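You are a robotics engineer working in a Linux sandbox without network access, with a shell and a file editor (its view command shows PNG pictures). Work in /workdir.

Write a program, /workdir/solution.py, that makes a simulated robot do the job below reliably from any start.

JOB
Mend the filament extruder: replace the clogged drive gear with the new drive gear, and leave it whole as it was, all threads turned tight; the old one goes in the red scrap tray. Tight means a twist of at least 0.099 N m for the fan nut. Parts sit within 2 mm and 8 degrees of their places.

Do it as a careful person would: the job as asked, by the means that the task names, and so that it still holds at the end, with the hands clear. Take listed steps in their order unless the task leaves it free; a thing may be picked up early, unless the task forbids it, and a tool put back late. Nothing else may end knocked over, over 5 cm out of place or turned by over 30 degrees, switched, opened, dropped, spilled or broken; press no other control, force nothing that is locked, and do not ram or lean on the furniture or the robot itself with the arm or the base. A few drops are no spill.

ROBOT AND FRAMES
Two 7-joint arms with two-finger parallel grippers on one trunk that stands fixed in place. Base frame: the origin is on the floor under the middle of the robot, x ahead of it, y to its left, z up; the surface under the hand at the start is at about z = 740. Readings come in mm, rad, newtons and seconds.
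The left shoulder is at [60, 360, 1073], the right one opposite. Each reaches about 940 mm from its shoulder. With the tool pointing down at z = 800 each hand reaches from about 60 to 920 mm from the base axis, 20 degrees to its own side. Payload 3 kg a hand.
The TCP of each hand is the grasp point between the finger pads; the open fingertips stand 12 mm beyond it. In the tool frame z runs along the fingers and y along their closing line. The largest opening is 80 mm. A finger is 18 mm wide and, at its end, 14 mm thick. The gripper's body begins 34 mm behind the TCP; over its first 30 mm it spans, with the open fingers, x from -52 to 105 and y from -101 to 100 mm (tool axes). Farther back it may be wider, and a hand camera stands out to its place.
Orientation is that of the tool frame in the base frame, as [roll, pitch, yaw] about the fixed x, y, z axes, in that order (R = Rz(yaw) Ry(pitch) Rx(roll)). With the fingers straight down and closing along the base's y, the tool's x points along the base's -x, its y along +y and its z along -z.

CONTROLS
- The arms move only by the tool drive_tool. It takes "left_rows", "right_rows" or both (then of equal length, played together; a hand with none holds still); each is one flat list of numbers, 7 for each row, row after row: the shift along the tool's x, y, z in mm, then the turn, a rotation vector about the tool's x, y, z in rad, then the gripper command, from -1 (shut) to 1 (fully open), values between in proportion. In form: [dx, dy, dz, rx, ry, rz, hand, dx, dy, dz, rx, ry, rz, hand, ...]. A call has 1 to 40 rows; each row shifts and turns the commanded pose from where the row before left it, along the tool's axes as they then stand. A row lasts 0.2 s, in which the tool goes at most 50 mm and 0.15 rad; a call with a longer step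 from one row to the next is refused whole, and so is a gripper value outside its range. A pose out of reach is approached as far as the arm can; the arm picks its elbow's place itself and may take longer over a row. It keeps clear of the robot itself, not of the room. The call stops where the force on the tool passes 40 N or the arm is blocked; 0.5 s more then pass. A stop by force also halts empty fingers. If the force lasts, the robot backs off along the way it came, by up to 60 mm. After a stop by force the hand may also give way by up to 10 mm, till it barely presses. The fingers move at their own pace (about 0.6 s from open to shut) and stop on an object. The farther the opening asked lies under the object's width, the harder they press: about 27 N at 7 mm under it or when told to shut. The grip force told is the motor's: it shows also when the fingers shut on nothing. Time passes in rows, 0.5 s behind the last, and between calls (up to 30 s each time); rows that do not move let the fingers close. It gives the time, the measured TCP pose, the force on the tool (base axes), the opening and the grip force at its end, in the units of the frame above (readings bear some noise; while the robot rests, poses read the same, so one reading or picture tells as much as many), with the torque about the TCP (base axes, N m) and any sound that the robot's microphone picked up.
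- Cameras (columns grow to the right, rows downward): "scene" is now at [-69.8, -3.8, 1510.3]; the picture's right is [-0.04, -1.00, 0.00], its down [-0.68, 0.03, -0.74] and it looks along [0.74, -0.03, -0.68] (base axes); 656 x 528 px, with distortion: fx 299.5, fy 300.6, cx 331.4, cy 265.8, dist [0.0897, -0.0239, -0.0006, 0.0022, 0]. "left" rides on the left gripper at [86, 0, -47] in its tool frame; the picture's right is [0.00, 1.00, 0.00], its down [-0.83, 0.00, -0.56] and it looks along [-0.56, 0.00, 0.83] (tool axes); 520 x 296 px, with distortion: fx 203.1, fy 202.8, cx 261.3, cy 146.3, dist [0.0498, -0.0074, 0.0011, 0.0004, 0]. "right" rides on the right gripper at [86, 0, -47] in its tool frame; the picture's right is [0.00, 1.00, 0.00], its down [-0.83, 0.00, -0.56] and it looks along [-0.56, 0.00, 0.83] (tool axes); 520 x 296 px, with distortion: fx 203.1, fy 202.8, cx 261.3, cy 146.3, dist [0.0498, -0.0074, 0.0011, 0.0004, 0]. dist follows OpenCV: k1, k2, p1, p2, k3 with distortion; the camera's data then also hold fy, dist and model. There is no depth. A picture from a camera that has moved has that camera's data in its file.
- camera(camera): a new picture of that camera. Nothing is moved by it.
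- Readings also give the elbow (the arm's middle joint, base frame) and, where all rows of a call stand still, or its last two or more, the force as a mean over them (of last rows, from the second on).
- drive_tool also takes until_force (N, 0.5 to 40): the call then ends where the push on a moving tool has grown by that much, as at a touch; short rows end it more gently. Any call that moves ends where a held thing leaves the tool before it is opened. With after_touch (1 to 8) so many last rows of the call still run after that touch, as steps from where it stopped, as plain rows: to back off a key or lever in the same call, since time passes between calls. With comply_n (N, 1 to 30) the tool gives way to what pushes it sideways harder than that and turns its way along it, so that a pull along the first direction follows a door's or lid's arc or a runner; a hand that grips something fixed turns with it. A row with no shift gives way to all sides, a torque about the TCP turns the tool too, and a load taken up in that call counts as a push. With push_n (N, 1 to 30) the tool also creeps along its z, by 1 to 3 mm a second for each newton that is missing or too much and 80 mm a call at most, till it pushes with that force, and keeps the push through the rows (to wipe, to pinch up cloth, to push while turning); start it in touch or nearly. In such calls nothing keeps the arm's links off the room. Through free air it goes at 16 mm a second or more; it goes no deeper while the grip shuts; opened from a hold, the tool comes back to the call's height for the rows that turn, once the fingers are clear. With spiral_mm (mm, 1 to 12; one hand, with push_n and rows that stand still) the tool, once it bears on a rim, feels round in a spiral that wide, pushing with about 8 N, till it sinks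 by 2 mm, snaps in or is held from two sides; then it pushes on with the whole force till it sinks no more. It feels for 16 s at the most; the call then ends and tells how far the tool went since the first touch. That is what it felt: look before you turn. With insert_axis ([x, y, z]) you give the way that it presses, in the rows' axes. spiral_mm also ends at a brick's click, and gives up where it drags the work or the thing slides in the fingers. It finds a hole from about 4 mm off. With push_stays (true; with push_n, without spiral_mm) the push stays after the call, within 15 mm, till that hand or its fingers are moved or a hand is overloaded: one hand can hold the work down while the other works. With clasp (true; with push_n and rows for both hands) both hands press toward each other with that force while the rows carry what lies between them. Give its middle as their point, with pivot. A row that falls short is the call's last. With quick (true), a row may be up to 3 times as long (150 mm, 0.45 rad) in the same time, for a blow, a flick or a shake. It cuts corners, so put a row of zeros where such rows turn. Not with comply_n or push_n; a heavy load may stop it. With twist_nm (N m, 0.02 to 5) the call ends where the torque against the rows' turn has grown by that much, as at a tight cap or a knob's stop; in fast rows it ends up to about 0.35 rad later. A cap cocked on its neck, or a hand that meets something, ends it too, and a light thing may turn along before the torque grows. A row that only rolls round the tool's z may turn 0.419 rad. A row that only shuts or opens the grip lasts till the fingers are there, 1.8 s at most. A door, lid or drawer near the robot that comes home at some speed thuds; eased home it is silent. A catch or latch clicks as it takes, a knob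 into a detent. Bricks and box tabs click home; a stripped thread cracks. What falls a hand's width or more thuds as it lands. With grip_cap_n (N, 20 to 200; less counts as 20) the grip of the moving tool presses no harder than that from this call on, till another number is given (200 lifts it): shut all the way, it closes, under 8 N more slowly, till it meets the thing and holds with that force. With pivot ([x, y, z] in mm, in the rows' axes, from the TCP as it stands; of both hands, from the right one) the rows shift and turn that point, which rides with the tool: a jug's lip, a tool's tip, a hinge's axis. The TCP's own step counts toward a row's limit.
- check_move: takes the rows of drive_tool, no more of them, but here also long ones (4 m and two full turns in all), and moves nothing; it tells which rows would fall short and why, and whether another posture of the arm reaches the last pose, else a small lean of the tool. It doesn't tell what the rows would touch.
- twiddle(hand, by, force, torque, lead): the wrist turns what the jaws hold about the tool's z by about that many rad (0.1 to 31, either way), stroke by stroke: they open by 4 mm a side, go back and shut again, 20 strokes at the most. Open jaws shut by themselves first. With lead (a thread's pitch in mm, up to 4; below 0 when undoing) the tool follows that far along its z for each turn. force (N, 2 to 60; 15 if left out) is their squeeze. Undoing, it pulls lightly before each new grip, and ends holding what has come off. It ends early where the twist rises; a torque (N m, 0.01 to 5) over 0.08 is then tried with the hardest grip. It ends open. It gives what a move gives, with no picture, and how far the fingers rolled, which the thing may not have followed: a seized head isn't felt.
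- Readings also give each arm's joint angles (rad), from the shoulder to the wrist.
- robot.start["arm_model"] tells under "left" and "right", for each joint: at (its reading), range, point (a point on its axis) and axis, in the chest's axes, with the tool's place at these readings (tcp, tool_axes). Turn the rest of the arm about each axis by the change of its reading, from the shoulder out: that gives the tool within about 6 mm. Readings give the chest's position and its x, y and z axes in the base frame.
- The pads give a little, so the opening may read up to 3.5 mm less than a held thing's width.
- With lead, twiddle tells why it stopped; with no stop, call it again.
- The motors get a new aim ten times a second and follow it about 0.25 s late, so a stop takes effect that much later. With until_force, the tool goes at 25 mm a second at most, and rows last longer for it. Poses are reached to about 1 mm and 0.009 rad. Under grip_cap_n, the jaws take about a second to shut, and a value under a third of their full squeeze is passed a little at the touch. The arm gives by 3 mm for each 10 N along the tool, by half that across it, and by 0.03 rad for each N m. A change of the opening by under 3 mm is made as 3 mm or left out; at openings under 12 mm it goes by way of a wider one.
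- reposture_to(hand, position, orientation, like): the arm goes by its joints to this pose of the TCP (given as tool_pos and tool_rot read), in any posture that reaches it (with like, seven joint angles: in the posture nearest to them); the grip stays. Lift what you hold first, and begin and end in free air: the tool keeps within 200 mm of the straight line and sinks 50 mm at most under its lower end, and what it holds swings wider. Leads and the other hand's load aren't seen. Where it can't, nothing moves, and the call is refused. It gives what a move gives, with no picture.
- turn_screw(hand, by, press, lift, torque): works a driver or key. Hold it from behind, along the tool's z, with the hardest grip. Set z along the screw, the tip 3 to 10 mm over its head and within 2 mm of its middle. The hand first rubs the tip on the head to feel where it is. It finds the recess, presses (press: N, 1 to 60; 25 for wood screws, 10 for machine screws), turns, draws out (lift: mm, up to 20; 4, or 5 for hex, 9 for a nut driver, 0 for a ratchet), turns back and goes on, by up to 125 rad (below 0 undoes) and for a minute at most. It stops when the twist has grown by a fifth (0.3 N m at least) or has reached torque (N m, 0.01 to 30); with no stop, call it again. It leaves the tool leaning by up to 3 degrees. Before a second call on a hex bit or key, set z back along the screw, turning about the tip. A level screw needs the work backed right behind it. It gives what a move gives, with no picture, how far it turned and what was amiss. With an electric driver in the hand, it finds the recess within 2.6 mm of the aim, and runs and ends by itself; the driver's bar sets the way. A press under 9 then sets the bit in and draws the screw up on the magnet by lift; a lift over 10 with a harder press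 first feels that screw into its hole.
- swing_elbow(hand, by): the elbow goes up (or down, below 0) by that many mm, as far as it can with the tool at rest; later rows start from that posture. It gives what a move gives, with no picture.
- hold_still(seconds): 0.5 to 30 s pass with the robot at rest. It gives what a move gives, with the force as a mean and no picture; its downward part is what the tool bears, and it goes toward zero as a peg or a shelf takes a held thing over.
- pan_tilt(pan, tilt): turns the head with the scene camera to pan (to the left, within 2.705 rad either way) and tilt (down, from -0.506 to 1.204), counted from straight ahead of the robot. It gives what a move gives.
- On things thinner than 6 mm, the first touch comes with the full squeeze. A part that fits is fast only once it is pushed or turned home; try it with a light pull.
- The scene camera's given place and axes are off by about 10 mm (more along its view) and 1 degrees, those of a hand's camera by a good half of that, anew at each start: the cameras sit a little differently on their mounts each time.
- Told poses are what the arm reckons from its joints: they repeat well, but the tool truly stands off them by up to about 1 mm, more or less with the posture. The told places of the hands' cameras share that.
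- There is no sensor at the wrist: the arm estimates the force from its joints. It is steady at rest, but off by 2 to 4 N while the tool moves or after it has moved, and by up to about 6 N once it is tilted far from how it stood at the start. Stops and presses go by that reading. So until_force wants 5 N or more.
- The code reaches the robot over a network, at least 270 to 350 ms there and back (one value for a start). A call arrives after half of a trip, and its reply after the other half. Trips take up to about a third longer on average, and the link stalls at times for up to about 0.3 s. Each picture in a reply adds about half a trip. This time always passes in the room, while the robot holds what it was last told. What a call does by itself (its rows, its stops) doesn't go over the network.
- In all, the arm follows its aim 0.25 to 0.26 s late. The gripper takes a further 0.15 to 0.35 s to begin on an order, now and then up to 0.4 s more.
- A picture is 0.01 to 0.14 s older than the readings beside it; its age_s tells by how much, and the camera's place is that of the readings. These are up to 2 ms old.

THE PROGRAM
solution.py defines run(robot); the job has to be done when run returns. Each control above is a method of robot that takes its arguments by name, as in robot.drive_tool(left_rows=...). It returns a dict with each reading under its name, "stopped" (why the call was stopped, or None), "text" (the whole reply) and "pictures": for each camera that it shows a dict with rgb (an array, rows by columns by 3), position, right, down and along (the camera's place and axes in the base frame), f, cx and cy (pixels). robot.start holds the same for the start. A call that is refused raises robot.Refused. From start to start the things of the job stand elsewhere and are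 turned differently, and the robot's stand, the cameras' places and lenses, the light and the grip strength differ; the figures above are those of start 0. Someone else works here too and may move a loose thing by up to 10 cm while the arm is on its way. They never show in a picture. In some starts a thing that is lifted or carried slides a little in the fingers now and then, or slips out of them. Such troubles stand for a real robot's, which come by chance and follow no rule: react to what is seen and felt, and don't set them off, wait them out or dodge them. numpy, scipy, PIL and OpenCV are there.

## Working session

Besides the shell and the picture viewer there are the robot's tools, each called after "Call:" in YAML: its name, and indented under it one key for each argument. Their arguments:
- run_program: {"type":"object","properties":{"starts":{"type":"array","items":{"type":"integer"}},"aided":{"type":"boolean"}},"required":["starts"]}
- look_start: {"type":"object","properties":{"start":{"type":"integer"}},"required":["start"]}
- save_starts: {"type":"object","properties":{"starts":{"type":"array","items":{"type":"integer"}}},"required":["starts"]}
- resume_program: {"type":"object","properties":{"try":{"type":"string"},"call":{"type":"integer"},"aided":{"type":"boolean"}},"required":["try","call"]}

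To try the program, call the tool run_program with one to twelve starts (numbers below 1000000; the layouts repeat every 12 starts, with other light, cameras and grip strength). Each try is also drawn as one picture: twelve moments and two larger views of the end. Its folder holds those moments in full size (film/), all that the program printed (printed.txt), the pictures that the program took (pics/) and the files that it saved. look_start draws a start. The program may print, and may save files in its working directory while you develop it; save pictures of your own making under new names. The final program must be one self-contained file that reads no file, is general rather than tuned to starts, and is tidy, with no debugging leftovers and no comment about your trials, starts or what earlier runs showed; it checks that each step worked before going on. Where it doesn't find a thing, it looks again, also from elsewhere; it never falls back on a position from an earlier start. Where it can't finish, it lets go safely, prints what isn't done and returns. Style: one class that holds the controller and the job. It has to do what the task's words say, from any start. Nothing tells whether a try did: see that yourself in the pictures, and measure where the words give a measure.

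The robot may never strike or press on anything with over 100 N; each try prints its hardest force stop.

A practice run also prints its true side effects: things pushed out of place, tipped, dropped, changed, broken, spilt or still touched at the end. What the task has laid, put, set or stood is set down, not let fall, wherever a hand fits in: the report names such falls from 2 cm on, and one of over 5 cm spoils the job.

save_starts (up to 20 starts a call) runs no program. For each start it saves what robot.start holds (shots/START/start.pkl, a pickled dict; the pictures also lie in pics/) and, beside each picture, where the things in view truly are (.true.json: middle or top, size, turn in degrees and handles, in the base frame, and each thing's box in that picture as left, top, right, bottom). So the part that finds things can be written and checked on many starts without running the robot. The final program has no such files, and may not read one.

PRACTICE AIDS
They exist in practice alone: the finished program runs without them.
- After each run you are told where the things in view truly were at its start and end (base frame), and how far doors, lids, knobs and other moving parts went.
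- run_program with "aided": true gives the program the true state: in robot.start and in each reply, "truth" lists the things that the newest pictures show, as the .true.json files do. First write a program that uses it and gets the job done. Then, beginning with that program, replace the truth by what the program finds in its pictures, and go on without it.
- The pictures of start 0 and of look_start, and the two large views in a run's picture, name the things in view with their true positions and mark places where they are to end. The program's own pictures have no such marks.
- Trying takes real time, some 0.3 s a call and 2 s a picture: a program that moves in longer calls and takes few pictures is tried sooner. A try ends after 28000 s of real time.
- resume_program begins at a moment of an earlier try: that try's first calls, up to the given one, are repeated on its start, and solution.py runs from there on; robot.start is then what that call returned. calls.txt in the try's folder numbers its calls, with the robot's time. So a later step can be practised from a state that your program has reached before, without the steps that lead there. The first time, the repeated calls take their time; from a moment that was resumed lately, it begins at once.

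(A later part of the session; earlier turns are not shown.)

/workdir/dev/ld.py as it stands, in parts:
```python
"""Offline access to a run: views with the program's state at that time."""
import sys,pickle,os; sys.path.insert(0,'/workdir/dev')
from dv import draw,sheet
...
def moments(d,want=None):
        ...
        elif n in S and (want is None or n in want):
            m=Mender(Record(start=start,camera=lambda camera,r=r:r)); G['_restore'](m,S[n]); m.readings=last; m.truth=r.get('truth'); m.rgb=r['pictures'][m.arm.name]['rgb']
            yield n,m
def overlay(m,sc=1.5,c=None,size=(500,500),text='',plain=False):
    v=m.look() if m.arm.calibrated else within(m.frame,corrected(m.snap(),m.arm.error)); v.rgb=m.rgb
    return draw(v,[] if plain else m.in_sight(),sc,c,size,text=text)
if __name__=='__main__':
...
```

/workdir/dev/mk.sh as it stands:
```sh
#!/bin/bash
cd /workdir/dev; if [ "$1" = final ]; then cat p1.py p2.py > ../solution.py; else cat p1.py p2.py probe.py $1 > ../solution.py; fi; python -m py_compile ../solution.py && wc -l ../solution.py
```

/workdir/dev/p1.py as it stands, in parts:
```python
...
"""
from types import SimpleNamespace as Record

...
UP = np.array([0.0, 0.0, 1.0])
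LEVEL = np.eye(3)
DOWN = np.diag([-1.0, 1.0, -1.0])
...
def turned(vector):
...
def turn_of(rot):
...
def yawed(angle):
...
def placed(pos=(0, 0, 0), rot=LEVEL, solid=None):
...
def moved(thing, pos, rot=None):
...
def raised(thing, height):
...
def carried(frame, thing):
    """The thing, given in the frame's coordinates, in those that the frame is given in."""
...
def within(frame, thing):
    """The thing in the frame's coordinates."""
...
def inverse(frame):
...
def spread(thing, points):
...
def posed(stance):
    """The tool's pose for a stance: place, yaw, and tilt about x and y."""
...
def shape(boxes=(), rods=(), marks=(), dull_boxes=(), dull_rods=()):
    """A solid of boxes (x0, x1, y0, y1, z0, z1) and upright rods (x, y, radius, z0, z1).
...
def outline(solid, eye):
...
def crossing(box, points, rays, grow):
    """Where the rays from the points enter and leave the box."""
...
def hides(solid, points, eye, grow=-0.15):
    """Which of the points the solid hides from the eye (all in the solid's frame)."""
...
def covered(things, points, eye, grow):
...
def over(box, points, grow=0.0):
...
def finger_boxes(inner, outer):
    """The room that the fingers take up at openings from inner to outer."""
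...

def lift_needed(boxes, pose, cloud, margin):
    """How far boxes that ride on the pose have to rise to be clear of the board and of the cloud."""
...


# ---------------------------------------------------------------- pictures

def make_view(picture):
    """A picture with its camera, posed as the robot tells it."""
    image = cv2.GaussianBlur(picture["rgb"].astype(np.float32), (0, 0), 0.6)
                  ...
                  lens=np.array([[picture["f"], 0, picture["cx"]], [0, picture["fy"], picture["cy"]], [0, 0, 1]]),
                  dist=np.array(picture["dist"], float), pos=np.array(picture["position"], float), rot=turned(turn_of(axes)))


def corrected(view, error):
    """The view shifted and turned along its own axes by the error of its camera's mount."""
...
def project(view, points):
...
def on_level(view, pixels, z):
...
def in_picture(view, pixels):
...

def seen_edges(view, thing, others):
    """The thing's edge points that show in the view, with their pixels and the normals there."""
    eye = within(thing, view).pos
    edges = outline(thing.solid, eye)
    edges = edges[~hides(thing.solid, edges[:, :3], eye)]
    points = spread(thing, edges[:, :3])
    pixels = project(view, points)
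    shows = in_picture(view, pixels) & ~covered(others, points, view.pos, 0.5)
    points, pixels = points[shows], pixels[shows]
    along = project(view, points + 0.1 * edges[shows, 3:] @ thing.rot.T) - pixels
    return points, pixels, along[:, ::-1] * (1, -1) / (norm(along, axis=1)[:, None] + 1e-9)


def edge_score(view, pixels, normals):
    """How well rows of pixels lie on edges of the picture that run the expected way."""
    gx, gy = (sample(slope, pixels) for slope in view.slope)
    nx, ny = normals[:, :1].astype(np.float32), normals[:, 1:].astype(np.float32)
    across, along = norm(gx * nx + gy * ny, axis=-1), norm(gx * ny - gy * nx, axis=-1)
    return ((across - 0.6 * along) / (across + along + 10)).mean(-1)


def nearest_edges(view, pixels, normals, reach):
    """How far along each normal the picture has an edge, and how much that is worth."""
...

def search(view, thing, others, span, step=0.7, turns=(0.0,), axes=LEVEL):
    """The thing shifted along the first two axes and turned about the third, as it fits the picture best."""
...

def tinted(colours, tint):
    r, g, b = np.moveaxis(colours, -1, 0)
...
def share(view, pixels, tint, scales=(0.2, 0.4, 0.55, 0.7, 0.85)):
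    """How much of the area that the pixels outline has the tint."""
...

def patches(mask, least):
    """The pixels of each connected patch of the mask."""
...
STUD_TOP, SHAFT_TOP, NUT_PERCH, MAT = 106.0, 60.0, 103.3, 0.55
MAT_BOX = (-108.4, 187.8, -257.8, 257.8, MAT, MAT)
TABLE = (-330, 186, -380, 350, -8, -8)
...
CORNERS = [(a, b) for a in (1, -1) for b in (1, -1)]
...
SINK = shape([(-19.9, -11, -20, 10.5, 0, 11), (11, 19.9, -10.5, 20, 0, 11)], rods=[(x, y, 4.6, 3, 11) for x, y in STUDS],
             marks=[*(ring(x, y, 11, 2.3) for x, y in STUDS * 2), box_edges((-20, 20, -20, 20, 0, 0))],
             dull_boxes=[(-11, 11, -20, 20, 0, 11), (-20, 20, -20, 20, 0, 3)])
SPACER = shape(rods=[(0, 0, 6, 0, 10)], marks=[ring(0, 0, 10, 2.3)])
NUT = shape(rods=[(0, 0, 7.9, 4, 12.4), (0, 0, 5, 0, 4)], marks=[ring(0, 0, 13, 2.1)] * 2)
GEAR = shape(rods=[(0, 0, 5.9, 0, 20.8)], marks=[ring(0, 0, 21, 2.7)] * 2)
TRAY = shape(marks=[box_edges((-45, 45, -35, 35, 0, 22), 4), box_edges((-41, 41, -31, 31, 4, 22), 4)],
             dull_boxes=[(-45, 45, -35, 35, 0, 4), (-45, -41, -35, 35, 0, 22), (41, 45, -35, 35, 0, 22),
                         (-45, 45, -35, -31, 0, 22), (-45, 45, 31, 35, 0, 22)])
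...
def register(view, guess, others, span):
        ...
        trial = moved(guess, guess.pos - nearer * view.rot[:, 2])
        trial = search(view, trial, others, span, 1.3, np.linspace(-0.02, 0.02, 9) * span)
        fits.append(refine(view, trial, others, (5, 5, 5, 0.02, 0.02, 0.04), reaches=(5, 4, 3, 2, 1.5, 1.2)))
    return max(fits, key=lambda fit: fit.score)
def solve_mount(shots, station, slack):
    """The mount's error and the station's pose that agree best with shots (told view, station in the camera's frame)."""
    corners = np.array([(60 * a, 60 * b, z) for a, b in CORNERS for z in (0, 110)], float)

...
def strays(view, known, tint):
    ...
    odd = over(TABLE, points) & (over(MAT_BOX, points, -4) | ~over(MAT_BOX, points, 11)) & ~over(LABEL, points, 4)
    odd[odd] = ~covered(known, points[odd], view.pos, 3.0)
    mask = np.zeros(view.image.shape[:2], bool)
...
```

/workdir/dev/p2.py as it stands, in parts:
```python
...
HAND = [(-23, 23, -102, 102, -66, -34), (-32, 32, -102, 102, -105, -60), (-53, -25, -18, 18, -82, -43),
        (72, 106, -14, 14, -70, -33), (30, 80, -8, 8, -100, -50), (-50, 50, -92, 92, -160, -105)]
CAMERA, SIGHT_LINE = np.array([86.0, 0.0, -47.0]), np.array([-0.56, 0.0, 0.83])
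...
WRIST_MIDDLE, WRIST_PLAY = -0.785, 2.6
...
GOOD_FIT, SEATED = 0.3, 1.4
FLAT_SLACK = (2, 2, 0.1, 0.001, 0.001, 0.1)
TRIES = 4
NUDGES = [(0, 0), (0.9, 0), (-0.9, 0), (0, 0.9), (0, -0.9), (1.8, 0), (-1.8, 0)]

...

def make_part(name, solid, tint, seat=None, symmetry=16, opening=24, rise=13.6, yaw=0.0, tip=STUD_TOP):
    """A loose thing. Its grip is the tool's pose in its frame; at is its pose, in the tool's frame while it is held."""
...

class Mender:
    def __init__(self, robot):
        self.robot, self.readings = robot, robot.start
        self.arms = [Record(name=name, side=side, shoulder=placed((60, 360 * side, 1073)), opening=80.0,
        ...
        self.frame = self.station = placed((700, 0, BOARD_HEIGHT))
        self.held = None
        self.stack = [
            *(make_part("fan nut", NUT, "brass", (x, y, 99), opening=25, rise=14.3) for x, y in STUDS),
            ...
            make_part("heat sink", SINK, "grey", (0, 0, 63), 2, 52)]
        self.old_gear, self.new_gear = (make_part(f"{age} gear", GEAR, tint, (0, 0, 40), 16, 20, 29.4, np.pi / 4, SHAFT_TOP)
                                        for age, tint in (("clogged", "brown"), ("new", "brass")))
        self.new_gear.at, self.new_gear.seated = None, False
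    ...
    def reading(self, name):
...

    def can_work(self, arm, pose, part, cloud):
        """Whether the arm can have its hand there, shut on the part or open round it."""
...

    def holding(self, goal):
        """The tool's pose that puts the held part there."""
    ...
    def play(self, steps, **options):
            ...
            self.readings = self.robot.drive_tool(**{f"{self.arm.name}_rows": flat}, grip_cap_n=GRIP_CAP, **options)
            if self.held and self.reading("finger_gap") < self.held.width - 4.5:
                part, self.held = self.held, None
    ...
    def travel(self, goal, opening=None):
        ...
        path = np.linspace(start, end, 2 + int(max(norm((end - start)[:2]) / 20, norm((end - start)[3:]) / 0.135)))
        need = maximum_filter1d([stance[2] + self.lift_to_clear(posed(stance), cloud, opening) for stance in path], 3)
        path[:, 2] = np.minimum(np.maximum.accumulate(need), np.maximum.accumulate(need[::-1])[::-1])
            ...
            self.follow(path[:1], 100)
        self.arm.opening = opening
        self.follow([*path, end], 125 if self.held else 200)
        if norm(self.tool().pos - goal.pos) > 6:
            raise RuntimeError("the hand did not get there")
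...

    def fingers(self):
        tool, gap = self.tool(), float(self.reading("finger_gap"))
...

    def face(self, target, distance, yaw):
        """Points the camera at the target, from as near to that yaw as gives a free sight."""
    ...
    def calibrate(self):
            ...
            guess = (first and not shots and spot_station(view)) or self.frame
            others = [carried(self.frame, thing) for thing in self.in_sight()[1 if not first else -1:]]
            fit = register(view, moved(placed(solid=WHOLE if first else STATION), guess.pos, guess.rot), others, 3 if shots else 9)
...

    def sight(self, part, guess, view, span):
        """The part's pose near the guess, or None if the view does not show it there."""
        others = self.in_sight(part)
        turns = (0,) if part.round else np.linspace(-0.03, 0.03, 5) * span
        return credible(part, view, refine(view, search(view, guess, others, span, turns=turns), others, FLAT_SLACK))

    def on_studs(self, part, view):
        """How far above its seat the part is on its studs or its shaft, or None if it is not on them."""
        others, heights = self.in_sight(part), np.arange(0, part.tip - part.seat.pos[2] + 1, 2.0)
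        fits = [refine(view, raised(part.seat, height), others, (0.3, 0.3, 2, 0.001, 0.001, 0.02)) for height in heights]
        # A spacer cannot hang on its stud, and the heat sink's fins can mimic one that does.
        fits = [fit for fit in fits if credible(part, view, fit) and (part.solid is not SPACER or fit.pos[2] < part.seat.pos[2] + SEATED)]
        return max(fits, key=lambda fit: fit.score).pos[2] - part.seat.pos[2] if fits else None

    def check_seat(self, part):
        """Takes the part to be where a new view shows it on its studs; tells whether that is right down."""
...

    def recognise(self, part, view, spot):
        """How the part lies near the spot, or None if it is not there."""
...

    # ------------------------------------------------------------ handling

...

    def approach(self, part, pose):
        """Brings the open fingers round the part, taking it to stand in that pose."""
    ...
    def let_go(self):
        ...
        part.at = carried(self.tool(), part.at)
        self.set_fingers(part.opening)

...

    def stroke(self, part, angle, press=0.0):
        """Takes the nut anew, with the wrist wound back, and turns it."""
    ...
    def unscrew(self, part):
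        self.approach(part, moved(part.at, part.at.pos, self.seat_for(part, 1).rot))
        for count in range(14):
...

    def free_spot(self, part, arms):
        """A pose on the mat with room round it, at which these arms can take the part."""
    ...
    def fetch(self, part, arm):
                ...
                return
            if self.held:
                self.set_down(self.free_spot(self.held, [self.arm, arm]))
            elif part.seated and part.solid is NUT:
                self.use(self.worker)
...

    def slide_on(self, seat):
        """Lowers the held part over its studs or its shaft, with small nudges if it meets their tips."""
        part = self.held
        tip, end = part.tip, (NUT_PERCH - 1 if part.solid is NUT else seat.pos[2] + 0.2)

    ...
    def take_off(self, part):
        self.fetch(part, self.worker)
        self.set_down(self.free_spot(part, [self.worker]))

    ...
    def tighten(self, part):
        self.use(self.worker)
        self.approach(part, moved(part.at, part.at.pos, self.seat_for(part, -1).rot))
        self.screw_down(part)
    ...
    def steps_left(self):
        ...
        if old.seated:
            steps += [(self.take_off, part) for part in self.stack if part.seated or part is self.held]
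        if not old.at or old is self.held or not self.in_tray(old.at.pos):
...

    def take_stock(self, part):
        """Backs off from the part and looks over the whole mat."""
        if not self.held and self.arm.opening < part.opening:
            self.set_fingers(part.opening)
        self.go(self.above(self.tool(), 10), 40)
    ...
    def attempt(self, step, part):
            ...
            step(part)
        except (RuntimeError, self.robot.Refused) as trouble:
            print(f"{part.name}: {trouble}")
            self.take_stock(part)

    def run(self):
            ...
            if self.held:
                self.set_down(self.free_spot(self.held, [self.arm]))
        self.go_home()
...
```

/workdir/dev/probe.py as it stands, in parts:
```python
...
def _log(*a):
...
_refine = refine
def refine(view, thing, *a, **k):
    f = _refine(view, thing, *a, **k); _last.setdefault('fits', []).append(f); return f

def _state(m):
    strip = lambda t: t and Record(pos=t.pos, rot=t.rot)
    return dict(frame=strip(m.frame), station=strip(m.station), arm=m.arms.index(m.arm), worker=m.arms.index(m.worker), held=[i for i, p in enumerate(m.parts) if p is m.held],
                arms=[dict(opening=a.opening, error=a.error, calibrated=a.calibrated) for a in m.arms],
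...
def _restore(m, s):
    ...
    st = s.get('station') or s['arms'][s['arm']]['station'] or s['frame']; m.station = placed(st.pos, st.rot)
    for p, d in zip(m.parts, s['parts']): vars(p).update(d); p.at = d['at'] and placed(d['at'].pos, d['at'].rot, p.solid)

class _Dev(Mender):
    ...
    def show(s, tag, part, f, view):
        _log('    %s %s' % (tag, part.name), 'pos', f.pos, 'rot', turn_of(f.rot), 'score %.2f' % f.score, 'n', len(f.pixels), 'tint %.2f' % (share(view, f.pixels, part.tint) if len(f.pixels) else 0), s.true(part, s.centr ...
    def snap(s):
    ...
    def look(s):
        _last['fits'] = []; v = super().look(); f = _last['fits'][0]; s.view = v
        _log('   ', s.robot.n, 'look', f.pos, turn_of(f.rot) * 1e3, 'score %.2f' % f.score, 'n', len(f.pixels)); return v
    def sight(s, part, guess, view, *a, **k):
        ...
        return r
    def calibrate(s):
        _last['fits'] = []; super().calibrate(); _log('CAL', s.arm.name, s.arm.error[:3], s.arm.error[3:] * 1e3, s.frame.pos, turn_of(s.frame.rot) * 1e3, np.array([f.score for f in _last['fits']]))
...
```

```bash
cd /workdir/dev; cp p1.py old/p1_015.py; cp p2.py old/p2_015.py; cp probe.py old/probe_015.py
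cat > ed.py <<'E'
class Ed:
    def __init__(s,f): s.f=f; s.t=open(f).read()
    def rep(s,a,b,n=1):
        assert s.t.count(a)==n,(s.t.count(a),a); s.t=s.t.replace(a,b)
    def cut(s,a,b,new):
        assert s.t.count(a)==1,(s.t.count(a),a); i=s.t.index(a); j=s.t.index(b,i+1) if b else len(s.t); s.t=s.t[:i]+new+s.t[j:]
    def save(s): open(s.f,'w').write(s.t)
E
cat > /tmp/e1.py <<'E'
import sys; sys.path.insert(0,'/workdir/dev')
from ed import Ed
e=Ed('p1.py')
e.cut('def lift_needed(','# ---------------------------------------------------------------- pictures','''def corners_of(box):
    return np.array([(x, y, z) for x in box[:2] for y in box[2:4] for z in box[4:]], float)


def floor_under(points):
    return 0.0 if over(MAT_BOX, points, 3).any() else TABLE[5]


def lift_needed(boxes, pose, cloud, margin):
    """How far boxes that ride on the pose have to rise to be clear of the floor and of the cloud."""
    points, lifts = (cloud - pose.pos) @ pose.rot, []
    for box in np.array(boxes, float):
        enter, leave = crossing(box, points, -pose.rot[2], margin)
        corners = spread(pose, corners_of(box))
        lifts.append(leave[enter < leave].max(initial=floor_under(corners) + margin / 3 - corners[:, 2].min()))
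    return max(lifts)


''')
e.rep('''    """A picture with its camera, posed as the robot tells it."""''','''    """A picture with its camera, posed as the robot tells it. Blinds are what the hand itself puts in the way."""''')
e.rep('''                  dist=np.array(picture["dist"], float), pos=np.array(picture["position"], float), rot=turned(turn_of(axes)))''',
'''                  dist=np.array(picture["dist"], float), blinds=[],
                  pos=np.array(picture["position"], float), rot=turned(turn_of(axes)))''')
e.cut('def seen_edges(','def edge_score(','''def seen_edges(view, thing, others):
    """The thing's edge points that show in the view, with their pixels and the normals there."""
    eye = within(thing, view).pos
    edges = outline(thing.solid, eye)
    edges = edges[~hides(thing.solid, edges[:, :3], eye)]
    points = spread(thing, edges[:, :3])
    pixels = project(view, points)
    shows = in_picture(view, pixels) & ~covered([*others, *view.blinds], points, view.pos, 0.5)
    points, pixels = points[shows], pixels[shows]
    along = project(view, points + 0.1 * edges[shows, 3:] @ thing.rot.T) - pixels
    return Record(view=view, points=points, pixels=pixels, shown=shows.mean(),
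                  normals=along[:, ::-1] * (1, -1) / (norm(along, axis=1)[:, None] + 1e-9))


def sightings(views, thing, others):
    """The thing's edges in each of the views that shows enough of them."""
    return [seen for seen in (seen_edges(view, thing, others) for view in views) if len(seen.points) > 12]


''')
e.cut('def search(','def tinted(','''def search(views, thing, others, span, step=0.7, turns=(0.0,)):
    """The thing shifted on its level and turned about the upright, as it fits the pictures best."""
    steps = np.arange(-round(span / step), round(span / step) + 1) * step
    shifts = np.array([(x, y, 0) for x in steps for y in steps])
    fits = []
    for turn in turns:
        fit, scores = moved(thing, thing.pos, yawed(turn) @ thing.rot), -1e-6 * norm(shifts, axis=1)
        for seen in sightings(views, fit, others):
            some = slice(None, None, 1 + len(seen.points) // 200)
            scores += edge_score(seen.view, project(seen.view, seen.points[some] + shifts[:, None]), seen.normals[some])
        fit.pos, fit.score = fit.pos + shifts[scores.argmax()], scores.max() / len(views)
        fits.append(fit)
    return max(fits, key=lambda fit: fit.score)


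def edge_pulls(seen, pivot, reach):
    """For each edge point: how a shift and a turn move it across the edge, how far off it is, and its weight."""
    pull = 100 * np.stack([((project(seen.view, seen.points + 0.01 * e) - seen.pixels) * seen.normals).sum(1) for e in LEVEL], 1)
    return pull, np.cross(seen.points - pivot, pull), *nearest_edges(seen.view, seen.pixels, seen.normals, reach)


def refine(views, thing, others, slack, axes=LEVEL, reaches=(2.0, 1.5, 1.2)):
    """Pulls the thing's edges onto the pictures'; slack is how far it may shift and turn along the axes."""
    change, prior, fit = np.zeros(6), 1 / np.square(slack), moved(thing, thing.pos)
    sights = sightings(views, fit, others)
    for reach in reaches:
        if sights:
            shift, turn, miss, weight = map(np.concatenate, zip(*(edge_pulls(seen, fit.pos, reach) for seen in sights)))
            slopes, step = np.c_[shift @ axes, turn @ axes], np.zeros(6)
            for _ in range(6):
                trusted = slopes.T * weight / (1 + ((miss - slopes @ step) / (reach / 3)) ** 2)
                step = np.linalg.solve(trusted @ slopes + np.diag(prior), trusted @ miss - prior * change)
            change += step
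            fit = moved(thing, thing.pos + axes @ change[:3], turned(axes @ change[3:]) @ thing.rot)
            sights = sightings(views, fit, others)
    fit.sights, fit.count = sights, sum(len(seen.points) for seen in sights)
    fit.score = sum(edge_score(seen.view, seen.pixels[None], seen.normals)[0] * len(seen.points) / fit.count for seen in sights)
    return fit


''')
e.rep('''def patches(mask, least):''','''def tint_of(fit, tint):
    return sum(share(seen.view, seen.pixels, tint) * len(seen.points) / fit.count for seen in fit.sights)


def patches(mask, least):''')
e.rep('search(view, trial, others, span, 1.3,','search([view], trial, others, span, 1.3,')
e.rep('refine(view, trial, others, (5, 5, 5,','refine([view], trial, others, (5, 5, 5,')
e.rep('~covered(known, points[odd], view.pos, 3.0)','~covered([*known, *view.blinds], points[odd], view.pos, 3.5)')
e.rep('''    corners = np.array([(60 * a, 60 * b, z) for a, b in CORNERS for z in (0, 110)], float)''','''    corners = corners_of((-60, 60, -60, 60, 0, 110))''')
e.save()

e=Ed('p2.py')
e.rep('''(30, 80, -8, 8, -100, -50), (-50, 50, -92, 92, -160, -105)]''','''(30, 80, -8, 8, -100, -50), (-50, 50, -92, 92, -160, -105),
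        (-75, 75, -75, 75, -260, -160)]''')
e.rep('''FLAT_SLACK = (2, 2, 0.1, 0.001, 0.001, 0.1)
TRIES = 4
''','''FLAT_SLACK, FREE_SLACK = (2, 2, 0.1, 0.001, 0.001, 0.1), (3, 3, 2, 0.15, 0.15, 0.15)
CARRY, SHAFT_GRIP = 25, 69.4
TRIES = 8
PICK_LEANS, DROP_LEANS = (0, -0.2, 0.2, -0.42, 0.45, 0.65, 0.85), np.linspace(-0.63, 0.91, 23)
BITES = [(x, 0, z) for x in (0, -4, 4, -7, 7) for z in (6, 9, 11)]
''')
e.cut('def make_part(','class Mender:','''def make_grip(pose, width, opening):
    """The tool's pose in a part's frame, with the part's width there and the opening that goes round it."""
    return Record(pos=pose.pos, rot=pose.rot, width=width, opening=opening)


def make_part(name, solid, tint, seat=None, symmetry=16, opening=24, rise=13.6, yaw=0.0, tip=STUD_TOP):
    """A loose thing; at is its pose, in the tool's frame while it is held, and None while it is lost."""
    low, high = solid.cloud.min(0), solid.cloud.max(0)
    seat, width = seat and placed(seat, yawed(yaw), solid), high[0] - low[0]
    return Record(name=name, solid=solid, tint=tint, width=width, height=high[2], box=np.ravel([low, high], "F"),
                  turns=np.arange(symmetry) * 2 * np.pi / symmetry, round=symmetry > 4, reversible=solid is SPACER,
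                  grip=make_grip(posed((0, 0, rise, -np.pi / 2, 0, 0)), width, opening), seat=seat, tip=tip,
                  at=seat, seated=bool(seat), tight=False, last=np.array([0.0, -60.0, 0.0]))


def alike(part, pose):
    """The poses in which the part is as good as in the given one, the least turned first."""
    poses = [moved(pose, pose.pos, pose.rot @ yawed(turn)) for turn in part.turns]
    return sorted(poses, key=lambda each: round(norm(turn_of(each.rot)), 3))


def upright(pose):
    return pose.rot[2, 2] > 0.998


def credible(part, fit, least_tint=0.15):
    return fit if fit.score > GOOD_FIT and tint_of(fit, part.tint) > least_tint else None


def resting(part, spot, rot):
    """The part turned so, with its middle over the spot and its lowest point at the spot's height."""
    middle = rot[:, 2] * part.height / 2
    return placed(spot - (*middle[:2], (part.solid.cloud @ rot[2]).min()), rot, part.solid)


def recognise(part, views, others, spot, span):
    """How the part stands, lies or leans near the spot, or None if the views do not show it there."""
    tips = [0.0] if part.solid is TRAY else [0.0, 0.3, 0.6, 0.94, 1.25, np.pi / 2]
    tips += [] if part.solid is TRAY or part.reversible else [np.pi - tip for tip in tips[:-1]]
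    best, merit = None, 0
    for tip in tips:
        flat = np.sin(tip) < 0.01
        turns = (0,) if flat and part.round else np.arange(0, part.turns[1] if flat else 2 * np.pi, 0.25 if part.round else 0.1)
        rots = [yawed(turn) @ turned((tip, 0, 0)) @ yawed(spin) for turn in turns
                for spin in ((0, np.pi / 2) if part.solid is SINK and not flat else (0,))]
        found = [search(views, resting(part, spot, rot), others, span, 0.9 + part.width / 60) for rot in rots]
        steady = flat or tip == np.pi / 2
        for guess in sorted(found, key=lambda fit: -fit.score)[:5]:
            fit = refine(views, guess, others, FLAT_SLACK if steady else FREE_SLACK, reaches=(4, 3, 2, 1.5, 1.2))
            worth = fit.score * (1 + sum(seen.shown for seen in fit.sights) / len(views)) / 2 + 0.04 * steady + 0.03 * (tip == 0)
            if worth > merit and credible(part, fit, 0.5):
                best, merit = fit, worth
    return best


def release_from(part, grip):
    """The lean of the tool that sets the part down from this grip as nearly upright as can be.

    Gives what that costs, the part's turn at the release, and how far it drops.
    """
    ups = np.c_[np.sin(DROP_LEANS), 0 * DROP_LEANS, -np.cos(DROP_LEANS)]
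    hand = np.vstack([corners_of(box) for box in HAND + finger_boxes(0, 0)])
    drop = np.maximum(0, (spread(inverse(grip), part.solid.cloud) @ ups.T).min(0) - (hand @ ups.T).min(0) + 1.1)
    own = ups @ grip.rot.T
    on_foot = abs(own[:, 2]) if part.reversible else own[:, 2]
    on_side = norm(own[:, :2], axis=1) if part.round else abs(own[:, :2]).max(1)
    slant, tipping = np.arccos(np.clip([on_foot, on_side, -own[:, 2]], -1, 1)), np.arctan2(part.width, part.height)
    topples = slant > np.array([[tipping], [np.pi / 2 - tipping], [tipping]]) / 2
    costs = (np.array([[0], [2], [4]]) + 8 * topples + slant + 0.04 * drop + 0.1 * abs(DROP_LEANS)).min(0)
    best = costs.argmin()
    return costs[best], DOWN @ turned((0, -DROP_LEANS[best], 0)) @ grip.rot.T, drop[best]


def odd_grips(part):
    """Grips for a part that the plain grip cannot take as it lies, the most useful first."""
    own_up, options = part.at.rot[2], []
    lines = [yawed(turn)[1] for turn in np.arange(0, 2 * np.pi, np.pi / (8 if part.round else 2))]
    if part.round and not abs(own_up[2]) > 0.998:
        lines = [side * np.cross(own_up, UP) / norm(own_up[:2]) for side in (1, -1)]
    for across in [*lines, UP, -UP]:
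        if abs(across @ own_up) < 0.45:
            ahead = np.cross(own_up, across) / norm(np.cross(own_up, across))
            width = np.ptp(part.solid.cloud @ across)
            for lean, bite, slide in product(PICK_LEANS, BITES, (0,) if part.round else (0, -11, 11)):
                rot = np.c_[ahead, across, np.cross(ahead, across)] @ turned((0, lean, 0))
                lengthwise = ahead * (1, 1, 0) * (norm(ahead[:2]) > 0.7)
                grip = make_grip(placed(UP * part.height / 2 + slide * lengthwise - rot @ bite, rot), width, width + 8)
                risk = 0.1 * abs(lean) + 0.004 * abs(slide) + 0.003 * (bite[0] ** 2 + (bite[2] - 6) ** 2) + abs(across @ own_up)
                options.append((release_from(part, grip)[0] + risk, grip))
    return [grip for cost, grip in sorted(options, key=lambda option: option[0]) if cost < 8]


''')
e.rep('''        self.held = None
        self.stack''','''        self.held = self.grip = self.aim = None
        self.balked = []
        self.stack''')
e.rep('''(make_part(f"{age} gear", GEAR, tint, (0, 0, 40), 16, 20, 29.4, np.pi / 4, SHAFT_TOP)
                                        for age, tint in (("clogged", "brown"), ("new", "brass")))''',
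'''(make_part(f"{age} gear", GEAR, tint, (0, 0, 40), 16, 20, rise, np.pi / 4, SHAFT_TOP)
                                        for age, tint, rise in (("clogged", "brown", 29.4), ("new", "brass", 24.4)))''')
e.cut('    def can_work(','    def holding(','''    def can_work(self, arm, pose, part, cloud, margin=3):
        """Whether the arm can have its hand in that grip, shut on the part or open round it."""
        return (self.overreach(arm, pose) < 0 and self.wrist_allows(arm, pose)
                and not any(norm((pose.pos - bad.pos)[:2]) < 9 and norm(turn_of(pose.rot.T @ bad.rot)) < 0.3 for bad in self.balked)
                and lift_needed(HAND + finger_boxes(pose.width, pose.opening), pose, cloud, margin) <= 0
                and not covered(self.scenery(part), pose.pos[None] - UP * 8, spread(raised(pose, 15), CAMERA), 3)[0])

''')
e.rep('''            if self.held and self.reading("finger_gap") < self.held.width - 4.5:''',
'''            if self.held and (self.reading("finger_gap") < self.grip.width - 4.5 or "left the tool" in str(self.readings["stopped"])):''')
e.rep('''        need = maximum_filter1d([stance[2]''','''        if self.held:
            path[1:-1, 2] = min(start[2], end[2])
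        need = maximum_filter1d([stance[2]''')
e.rep('''        self.arm.opening = opening
        self.follow([*path, end], 125 if self.held else 200)
        if norm(self.tool().pos - goal.pos) > 6:''','''        self.arm.opening, self.aim = opening, goal
        self.follow([*path, end], 110 if self.held else 200)
        if norm(self.tool().pos - goal.pos) > 6 or norm(turn_of(goal.rot.T @ self.tool().rot)) > 0.1:''')
e.cut('    def fingers(self):','    def face(','''    def blinds(self):
        """The fingers, and what they hold."""
        tool, gap = self.tool(), float(self.reading("finger_gap"))
        fingers = placed(tool.pos, tool.rot, shape(dull_boxes=finger_boxes(gap, gap)))
        return [fingers, carried(tool, self.held.at)] if self.held else [fingers]

    def look(self):
        """A new view, in the station's frame as that view has it. Loose things that it shows to be gone are forgotten."""
        view, self.frame = corrected(self.snap(), self.arm.error), self.station
        station, *others = self.scenery()
        view.blinds = self.blinds()
        fit = refine([within(self.frame, view)], station, others, (1.5, 1.5, 0.6, 0.003, 0.003, 0.006), reaches=(3, 2, 1.5, 1.2))
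        self.frame = carried(self.frame, fit)
        if fit.score > 0.45 and fit.count > 500:
            self.station = carried(self.station, placed(fit.pos * (0.5, 0.5, 0), yawed(turn_of(fit.rot)[2] / 2)))
        view = within(self.frame, view)
        view.blinds = self.blinds()
        for part in self.parts:
            if part.at and not part.seated and part is not self.held and self.is_gone(part, view):
                self.forget(part, part.at.pos)
        return view

    def is_gone(self, part, view):
        others, points = self.scenery(part), spread(part.at, part.solid.cloud)
        if not in_picture(view, project(view, points)).all() or covered(others + view.blinds, points, view.pos, 0.5).mean() > 0.3:
            return False
        fit = refine([view], part.at, others, (1.5, 1.5, 0.1, 0.001, 0.001, 0.02))
        return fit.count > 0 and fit.score < 0.15 and tint_of(fit, part.tint) < 0.3

''')
e.rep('''for thing in self.in_sight()[1 if not first else -1:]]''','''for thing in self.blinds() + ([] if first else self.scenery()[1:])]''')
e.cut('    def sight(self','    def check_seat(','''    def sight(self, part, guess, view, span):
        """The part's pose near the guess, or None if the view does not show it there."""
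        others = self.scenery(part)
        turns = (0,) if part.round and upright(guess) else np.linspace(-0.03, 0.03, 5) * span
        return credible(part, refine([view], search([view], guess, others, span, turns=turns), others, FLAT_SLACK))

    def on_studs(self, part, view):
        """How far above its seat the part is on its studs or its shaft, or None if it is not on them."""
        others, heights = self.scenery(part), np.arange(0, part.tip - part.seat.pos[2] + 1, 2.0)
        fits = [refine([view], raised(part.seat, height), others, (0.3, 0.3, 2, 0.001, 0.001, 0.02)) for height in heights]
        # A spacer cannot hang on its stud, and the heat sink's fins can mimic one that does.
        fits = [fit for fit in fits if credible(part, fit) and (part.solid is not SPACER or fit.pos[2] < part.seat.pos[2] + SEATED)]
        return max(fits, key=lambda fit: fit.score).pos[2] - part.seat.pos[2] if fits else None

''')
e.cut('    def recognise(self','    # ------------------------------------------------------------ handling','''    def examine(self, part, spot, span):
        """Looks at the spot from two sides, and keeps the part's pose if it is there."""
        views = []
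        for yaw in (-0.8, 0.8):
            self.face(spot, 115 + part.width / 2, self.easy_yaw(self.arm, spot, 0) + yaw)
            views.append(self.look())
        part.at = recognise(part, views, self.scenery(), spot, span)
        return part.at

    def sweep(self, part, target, distance, yaw):
        """Examines the likeliest of the unknown things round the target."""
        self.face(np.array(target, float), distance, yaw)
        view = self.look()
        odd = [(share(view, pixels, part.tint), on_level(view, pixels, part.height / 2).mean(0))
               for pixels in strays(view, self.scenery(), part.tint)]
        for likeness, spot in sorted(odd, key=lambda each: -each[0])[:3]:
            spot[2] = 4 if self.in_tray(spot) else floor_under(spot)
            if likeness > 0.1 and self.examine(part, spot, 8 + part.width / 4):
                return True
        return False

    def find(self, part):
        """Searches on the studs if it was lost there, near its last place, all over the mat, and on top of the extruder."""
        if part.seat and norm(part.last) < 40:
            self.face(part.seat.pos + UP * part.height, 120, self.present_stance()[3])
            self.check_seat(part)
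        sweeps = [(part.last, 220, 0), *(((0, y, 0), 300, yaw) for yaw in (0, -1.2, 1.2) for y in (130, -130))]
        top = max([40, *(each.seat.pos[2] + each.height for each in self.stack if each.seated and not each.round)])
        if not (part.at or any(self.sweep(part, *sweep) for sweep in sweeps) or self.examine(part, UP * top, 22)):
            raise RuntimeError(f"the {part.name} is nowhere to be seen")

    def check_hold(self):
        """Fits the held part in a new view; tells whether it still sits as it was taken."""
        view, tool = self.look(), self.tool()
        fit = refine([view], view.blinds.pop(), self.scenery(), (1.0, 0.1, 0.2, 0.001, 0.001, 0.001), tool.rot[:, [2, 0, 1]])
        if fit.score > 0.25:
            self.held.at = within(tool, fit)
        return fit.score > 0.25

''')
e.cut('    def approach(self','    def stroke(','''    def approach(self, part, pose, grip):
        """Brings the open fingers round the part, taking it to stand in that pose."""
        part.at, self.grip = pose, grip
        self.travel(self.above(carried(pose, grip), 30), grip.opening)
        self.confirm(part, 6)
        self.require_order()
        goal = carried(part.at, grip)
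        if part.seated:
            goal = raised(goal, max(0, SHAFT_GRIP - goal.pos[2]))
        self.go(raised(goal, 14))
        if not self.go(goal, 25, until_force=10) or self.tool().pos[2] > goal.pos[2] + 2.2:
            raise RuntimeError("the fingers met something on their way down")

    def grasp(self, part):
        self.set_fingers(0)
        if abs(self.reading("finger_gap") - self.grip.width + 1) > 3:
            self.forget(part, part.at.pos)
            raise RuntimeError("the fingers did not shut on it")

    def take_hold(self, part):
        meant, (x, _, z) = inverse(self.grip), within(self.tool(), part.at).pos
        self.held, part.at, part.seated, part.tight = part, placed((x, meant.pos[1], z), meant.rot, part.solid), False, False

    def let_go(self):
        part, self.held = self.held, None
        part.at = carried(self.tool(), part.at)
        self.set_fingers(self.grip.opening)

    def pick(self, part, pose, grip):
        self.approach(part, pose, grip)
        if grip is part.grip:
            self.confirm(part, 1)
        self.grasp(part)
        height = 12 if part.seated else CARRY
        self.take_hold(part)
        self.go(self.above(self.tool(), height), 40)

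    def seat_for(self, part, winding):
        """The part's seat, turned to suit the wrist; for a nut, so that a whole stroke of that sign lies ahead."""
        if part.solid is NUT:
            yaw = self.easy_yaw(self.arm, part.seat.pos) - winding * (WRIST_PLAY - 0.15)
            return moved(part.seat, part.seat.pos, yawed(yaw) @ DOWN @ part.grip.rot.T)
        # At the gear, the hand fits between the studs in two ways only.
        halves = [moved(part.seat, part.seat.pos, part.seat.rot @ yawed(turn)) for turn in (0, np.pi)]
        poses = halves if part.solid is GEAR else alike(part, part.seat)
        return next(pose for pose in poses if self.wrist_allows(self.arm, carried(pose, part.grip)))

''')
e.rep('self.set_fingers(part.opening)','self.set_fingers(part.grip.opening)',4)
e.rep('self.seat_for(part, 1).rot))','self.seat_for(part, 1).rot), part.grip)')
e.rep('self.seat_for(part, -1).rot))','self.seat_for(part, -1).rot), part.grip)')
e.cut('    def free_spot(','    def slide_on(','''    def free_spot(self, arms):
        """A pose on the mat, with room round it, in which these arms can hold the part as it is held now.

        The far end of the mat is filled first, so that nothing is carried over what lies there.
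        """
        part, grip, cloud = self.held, self.grip, self.cloud()
        _, lean, drop = (0, LEVEL, 0) if grip is part.grip else release_from(part, grip)
        turns = sorted(np.arange(-8, 8) * np.pi / 8, key=lambda turn: abs(turn + (0 if grip is part.grip else 1.6 * self.arm.side)))
        spots = sorted((np.array((x, y, drop)) for x in range(-70, 121, 10) for y in range(-210, 211, 10) if abs(y) > 80),
                       key=lambda spot: norm(spot - (-70, 210 * arms[-1].side, 0)))
        for room, spot in product((38, 28, 18), spots):
            if norm(cloud[:, :2] - spot[:2], axis=1).min() > room + part.width / 2:
                poses = [resting(part, spot, yawed(turn) @ lean) for turn in turns]
                for pose in poses:
                    if self.can_work(self.arm, carried(pose, grip), part, cloud) and (arms[-1] is self.arm or any(
                            self.can_work(arms[-1], carried(each, grip), part, cloud) for each in alike(part, pose))):
                        return pose
        raise RuntimeError("there is no free place on the mat")

    def set_down(self, goal):
        part, grip = self.held, self.grip
        self.travel(self.holding(raised(goal, CARRY)))
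        self.check_hold()
        self.require_order()
        pose = self.holding(raised(goal, 0.2))
        spare = -lift_needed(HAND + finger_boxes(grip.width, grip.opening), pose, self.cloud(), 0)
        self.go(raised(pose, 8))
        self.go(raised(pose, max(0, 0.3 - spare)), 15, until_force=8)
        self.let_go()
        self.go(self.above(self.tool(), 30))
        if grip is part.grip:
            part.at = resting(part, goal.pos, yawed(turn_of(goal.rot)[2]))
            self.confirm(part, 4)
        else:
            self.forget(part, goal.pos)
            self.find(part)

    def way_to_take(self, part, arm):
        """An arm, the part's pose and a grip by which that arm can take it, or None."""
        cloud, arms = self.cloud(part), (arm, self.other(arm))
        for taker, pose in product(arms, alike(part, part.at) if upright(part.at) else ()):
            if self.can_work(taker, carried(pose, part.grip), part, cloud):
                return taker, pose, part.grip
        for grip, taker in product(odd_grips(part), arms):
            if self.can_work(taker, carried(part.at, grip), part, cloud, 1.5):
                return taker, part.at, grip
        return None

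    def take_loose(self, part, arm):
        """Takes the part or, if it is hemmed in, the nearest thing that can be got out of the way."""
        loose = [each for each in self.parts[:-1] if each.at and not each.seated and norm(each.at.pos - part.at.pos) < 70]
        for each in sorted(loose, key=lambda each: norm(each.at.pos - part.at.pos)):
            way = self.way_to_take(each, arm)
            if way:
                self.use(way[0])
                return self.pick(each, *way[1:])
        raise RuntimeError("no hand can take it as it lies")

    def fetch(self, part, arm):
        """Ends with the part upright in that arm's hand, wherever and however it lay."""
        for _ in range(14):
            plain = self.held is part and self.grip is part.grip
            if plain and self.arm is arm:
                return
            self.require_order()
            if self.held:
                self.set_down(self.free_spot([arm if plain else self.arm]))
            elif part.seated and part.solid is NUT:
                self.use(self.worker)
                self.unscrew(part)
            elif part.seated:
                self.use(self.worker)
                self.pick(part, self.seat_for(part, 0), part.grip)
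            else:
                self.take_loose(part, arm)
        raise RuntimeError("it does not come to hand")

''')
e.rep('''        tip, end = part.tip, (NUT_PERCH - 1 if part.solid is NUT else seat.pos[2] + 0.2)''',
'''        tip, end = part.tip, NUT_PERCH - 1 if part.solid is NUT else max(seat.pos[2] + 0.2, SHAFT_GRIP - part.grip.pos[2])''')
e.rep('self.set_down(self.free_spot(part, [self.worker]))','self.set_down(self.free_spot([self.worker]))',2)
e.rep('self.set_down(self.free_spot(self.held, [self.arm]))','self.set_down(self.free_spot([self.arm]))')
e.rep('''        if not self.held and self.arm.opening < part.opening:
            self.set_fingers(part.grip.opening)''','''        if not self.held and self.grip and self.arm.opening < self.grip.opening:
            self.set_fingers(self.grip.opening)''')
e.rep('''            self.take_stock(part)''','''            self.balked.append(self.aim)
            self.take_stock()''')
e.rep('''    def take_stock(self, part):
        """Backs off from the part and looks over the whole mat."""''','''    def take_stock(self):
        """Backs off and looks over the whole mat."""''')
e.save()
e=Ed('p1.py'); e.rep('from types import','from itertools import product\nfrom types import'); e.save()
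E
python /tmp/e1.py && sed -i 's/self.free_spot(\[\(.*\)\]))/self.free_spot(\1))/; s/def free_spot(self, arms)/def free_spot(self, taker)/; s/arms\[-1\]/taker/g' p2.py && grep -n "free_spot\|taker" p2.py | head -30
```

```text
535:    def free_spot(self, taker):
544:                       key=lambda spot: norm(spot - (-70, 210 * taker.side, 0)))
549:                    if self.can_work(self.arm, carried(pose, grip), part, cloud) and (taker is self.arm or any(
550:                            self.can_work(taker, carried(each, grip), part, cloud) for each in alike(part, pose))):
575:        for taker, pose in product(arms, alike(part, part.at) if upright(part.at) else ()):
576:            if self.can_work(taker, carried(pose, part.grip), part, cloud):
577:                return taker, pose, part.grip
578:        for grip, taker in product(odd_grips(part), arms):
579:            if self.can_work(taker, carried(part.at, grip), part, cloud, 1.5):
580:                return taker, part.at, grip
601:                self.set_down(self.free_spot(arm if plain else self.arm))
639:        self.set_down(self.free_spot(self.worker))
665:            self.set_down(self.free_spot(self.worker))
735:                self.set_down(self.free_spot(self.arm))
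```

```bash
cd /workdir/dev; cat > /tmp/e2.py <<'E'
import sys; sys.path.insert(0,'/workdir/dev')
from ed import Ed
e=Ed('p2.py')
e.rep('turned((0, -DROP_LEANS[best], 0))','turned((0, DROP_LEANS[best], 0))')
e.rep('abs(turn + (0 if grip is part.grip else 1.6 * self.arm.side))','abs(turn - (0 if grip is part.grip else 1.1 * self.arm.side))')
e.rep('''        if part.seated:
            goal = raised(goal, max(0, SHAFT_GRIP - goal.pos[2]))
''','')
e.rep('for part in self.stack if part.seated or part is self.held]','for part in self.stack if part is self.held or (part.at and part.at.pos[2] > 35)]')
e.rep('''        except (RuntimeError, self.robot.Refused) as trouble:
            print(f"{part.name}: {trouble}")
            self.balked.append(self.aim)
            self.take_stock()''','''        except self.troubles as trouble:
            print(f"{part.name}: {trouble}")
            if all(each.at for each in self.parts):
                self.balked.append(self.aim)
            with suppress(*self.troubles):
                self.take_stock()''')
e.rep('except (RuntimeError, self.robot.Refused) as trouble:','except self.troubles as trouble:')
e.rep('self.robot, self.readings = robot, robot.start','self.robot, self.readings, self.troubles = robot, robot.start, (RuntimeError, robot.Refused)')
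e.save()
e=Ed('p1.py'); e.rep('from itertools','from contextlib import suppress\nfrom itertools'); e.save()
e=Ed('probe.py')
e.rep("def refine(view, thing, *a, **k):\n    f = _refine(view, thing, *a, **k)","def refine(views, thing, *a, **k):\n    f = _refine(views, thing, *a, **k)")
e.rep("'n', len(f.pixels), 'tint %.2f' % (share(view, f.pixels, part.tint) if len(f.pixels) else 0)","'n', f.count, 'tint %.2f' % tint_of(f, part.tint)")
e.rep("'pos', f.pos, 'rot', turn_of(f.rot),","'pos', f.pos, 'axis', f.rot[:, 2], 'yaw %.2f' % np.arctan2(f.rot[1, 0], f.rot[0, 0]),")
e.rep("'score %.2f' % f.score, 'n', len(f.pixels)); return v","'score %.2f' % f.score, 'n', f.count); return v")
e.cut("    def recognise(s","    def calibrate(s)","""    def examine(s, part, spot, span):
        t = _tm.process_time(); r = super().examine(part, spot, span); F = [f for f in _last['fits'] if f.solid is part.solid]
        _log('    EXAMINE', part.name, spot, 'call', s.robot.n, 'cpu %.0f' % (_tm.process_time() - t))
        if r: s.show('recog', part, r, None)
        F = [f for f in F if not r or f.rot[:, 2] @ r.rot[:, 2] < 0.9 or norm(f.pos - r.pos) > 4]
        for f in sorted(F, key=lambda f: -f.score)[:2]: s.show('  other', part, f, None)
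        return r
    def check_hold(s):
        part = s.held; before = part.at; r = super().check_hold(); f = _last['fits'][-1]
        w = within(s.tool(), f); _log('    hold' if r else '    SLID', part.name, 'd', w.pos - before.pos, 'score %.2f' % f.score, 'n', f.count, s.intool(part, before))
        return r
    def pick(s, part, pose, grip):
        if grip is not part.grip:
            c, rot, drop = release_from(part, grip); t = carried(pose, grip)
            _log('ODD', part.name, s.arm.name, 'axis', pose.rot[:, 2], 'stance', s.stance(s.arm, t), 'lean %.2f' % np.arcsin(t.rot[2, 0]), 'bite', within(grip, placed(UP * part.height / 2)).pos, 'cost %.2f drop %.1f' % (c, drop), 'release axis z %.2f' % rot[2, 2])
        return super().pick(part, pose, grip)
    def let_go(s):
        if s.grip is not s.held.grip: _log('ODDREL', s.held.name, 'stance', s.present_stance(), 'joints', s.reading('joint angles'))
        return super().let_go()
""")
e.rep("    for p, d in zip(m.parts, s['parts'])","    m.aim = m.station; m.grip = s.get('grip') or (m.held and m.held.grip)\n    for p, d in zip(m.parts, s['parts'])")
e.rep("station=strip(m.station),","station=strip(m.station), grip=m.grip if m.held and m.grip is not m.held.grip else None,")
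e.save()
e=Ed('ld.py'); e.rep("Record(start=start,camera","Record(Refused=KeyError,start=start,camera"); e.rep("m.in_sight()","m.scenery()+m.blinds()"); e.save()
E
python /tmp/e2.py; cat dv.py; ./mk.sh; (OMP_NUM_THREADS=1 timeout 550 python mock.py 3 "[(9,((-10,120),(1.57,0,0))),(12,((10,130),(0,3.14,0)))]" 2>&1 | tail -20) & (OMP_NUM_THREADS=1 timeout 550 python mock.py 7 "[(1,((-10,120),(0,3.14,0)))]" 2>&1 | tail -20); wait
```

```text
import sys,pickle; sys.path.insert(0,'/workdir/dev')
from p1 import *
np.set_printoptions(precision=2,suppress=True,linewidth=170)
def load(f,hand=None):
    d=pickle.load(open(f,'rb')); L=d['last']; h=hand or d.get('cam','left')
    v=make_view(d['pic']); v.rgb=d['pic']['rgb']; v.truth=d.get('truth'); g=L[h+'_finger_gap']
    v.tool=placed(L[h+'_tool_pos'],Rotation.from_euler('xyz',L[h+'_tool_rot']).as_matrix(),shape(dull_boxes=finger_boxes(g,g)))
    return v
def draw(v,things,sc=3,c=None,size=(600,700),hide=(),text=''):
    rgb=getattr(v,'rgb',None)
    if rgb is None: rgb=v.image.clip(0,255).astype(np.uint8)
    if c is None: M=np.array([[sc,0,0],[0,sc,0.]]); size=(int(rgb.shape[1]*sc),int(rgb.shape[0]*sc))
    else:
        c=project(v,np.array(c,float)); M=np.array([[sc,0,size[0]/2-sc*c[0]],[0,sc,size[1]/2-sc*c[1]]])
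    im=cv2.warpAffine(rgb,M,size,flags=cv2.INTER_CUBIC)
    for k,t in enumerate(things):
        for q in seen_edges(v,t,[*things[:k],*things[k+1:],*hide])[1]: cv2.circle(im,tuple(np.round((q*sc+M[:,2])*16).astype(int)),10,(0,255,0) if k%2 else (255,255,0),-1,cv2.LINE_AA,4)
    cv2.putText(im,text,(4,14),0,0.5,(0,0,0),3); cv2.putText(im,text,(4,14),0,0.5,(255,255,255),1)
    return im
def sheet(ims,cols,out='/tmp/a.png'):
    ims=list(ims)+[ims[0]*0]*(-len(ims)%cols)
    cv2.imwrite(out,np.vstack([np.hstack(ims[i:i+cols]) for i in range(0,len(ims),cols)])[:,:,::-1])
1287 ../solution.py
RuntimeError: the heat sink keeps failing

During handling of the above exception, another exception occurred:

Traceback (most recent call last):
  File "/workdir/dev/mock.py", line 109, in <module>
    if __name__=='__main__': main(int(sys.argv[1]),eval(sys.argv[2]) if len(sys.argv)>2 else ())
                             ~~~~^^^^^^^^^^^^^^^^^^^^^^^^^^^^^^^^^^^^^^^^^^^^^^^^^^^^^^^^^^^^^^^
  File "/workdir/dev/mock.py", line 108, in main
    G={}; exec(compile(open(src).read(),src,'exec'),G); m=Mock(start,drops,seed); G['run'](m); m.report(); return m
                                                                                  ~~~~~~~~^^^
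  File "/workdir/solution.py", line 1285, in run
    try: (_experiment(m) if '_experiment' in globals() else m.run())
                                                            ~~~~~^^
  File "/workdir/solution.py", line 1173, in run
    self.set_down(self.free_spot(self.arm))
                  ~~~~~~~~~~~~~~^^^^^^^^^^
  File "/workdir/solution.py", line 988, in free_spot
    raise RuntimeError("there is no free place on the mat")
RuntimeError: there is no free place on the mat
   MOCK drop fan nut (-10, 120) (0, 3.14, 0)
fan nut: it slipped out of the fingers
   MOCK HIT [ -23.   23. -102.  102.  -66.  -36.] [[-14.05  15.89 106.  ]] [ 0.  -0.1 69.3] 853.3
   MOCK HIT [ -23.   23. -102.  102.  -66.  -36.] [[-14.05  15.89 106.  ]] [ 0.  -0.1 69.3] 853.3
   MOCK HIT [ -23.   23. -102.  102.  -66.  -36.] [[-14.05  15.89 106.  ]] [ 0.  -0.1 69.3] 853.3
new gear: it is not seen to sit right down in its place
new gear: no hand can take it as it lies
new gear: no hand can take it as it lies
new gear: no hand can take it as it lies
new gear: no hand can take it as it lies
new gear: no hand can take it as it lies
new gear: no hand can take it as it lies
new gear: no hand can take it as it lies
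Giving up: the new gear keeps failing. Not done: put on new gear, put on heat sink, put on spacer, put on spacer, put on fan, put on fan guard, put on fan nut, put on fan nut.
t 535 hits 3 [('fan nut', [-10.0, 120.0, 12.4], np.float64(-1.0)), ('fan nut', [-70.0, 209.8, 0.0], np.float64(1.0)), ('fan guard', [-0.0, 209.8, 0.0], np.float64(1.0)), ('cooling fan', [-70.0, 89.8, 0.0], np.float64(1.0)), ('spacer', [40.0, 149.9, 0.0], np.float64(1.0)), ('spacer', [39.8, 90.1, 0.0], np.float64(1.0)), ('heat sink', [-70.0, 160.1, 0.0], np.float64(1.0)), ('clogged', [70.0, -180.1, 4.0], np.float64(1.0)), ('new gear', [0.0, 0.0, 45.1], np.float64(1.0))] in tray [-0.1  0.   4. ]
```

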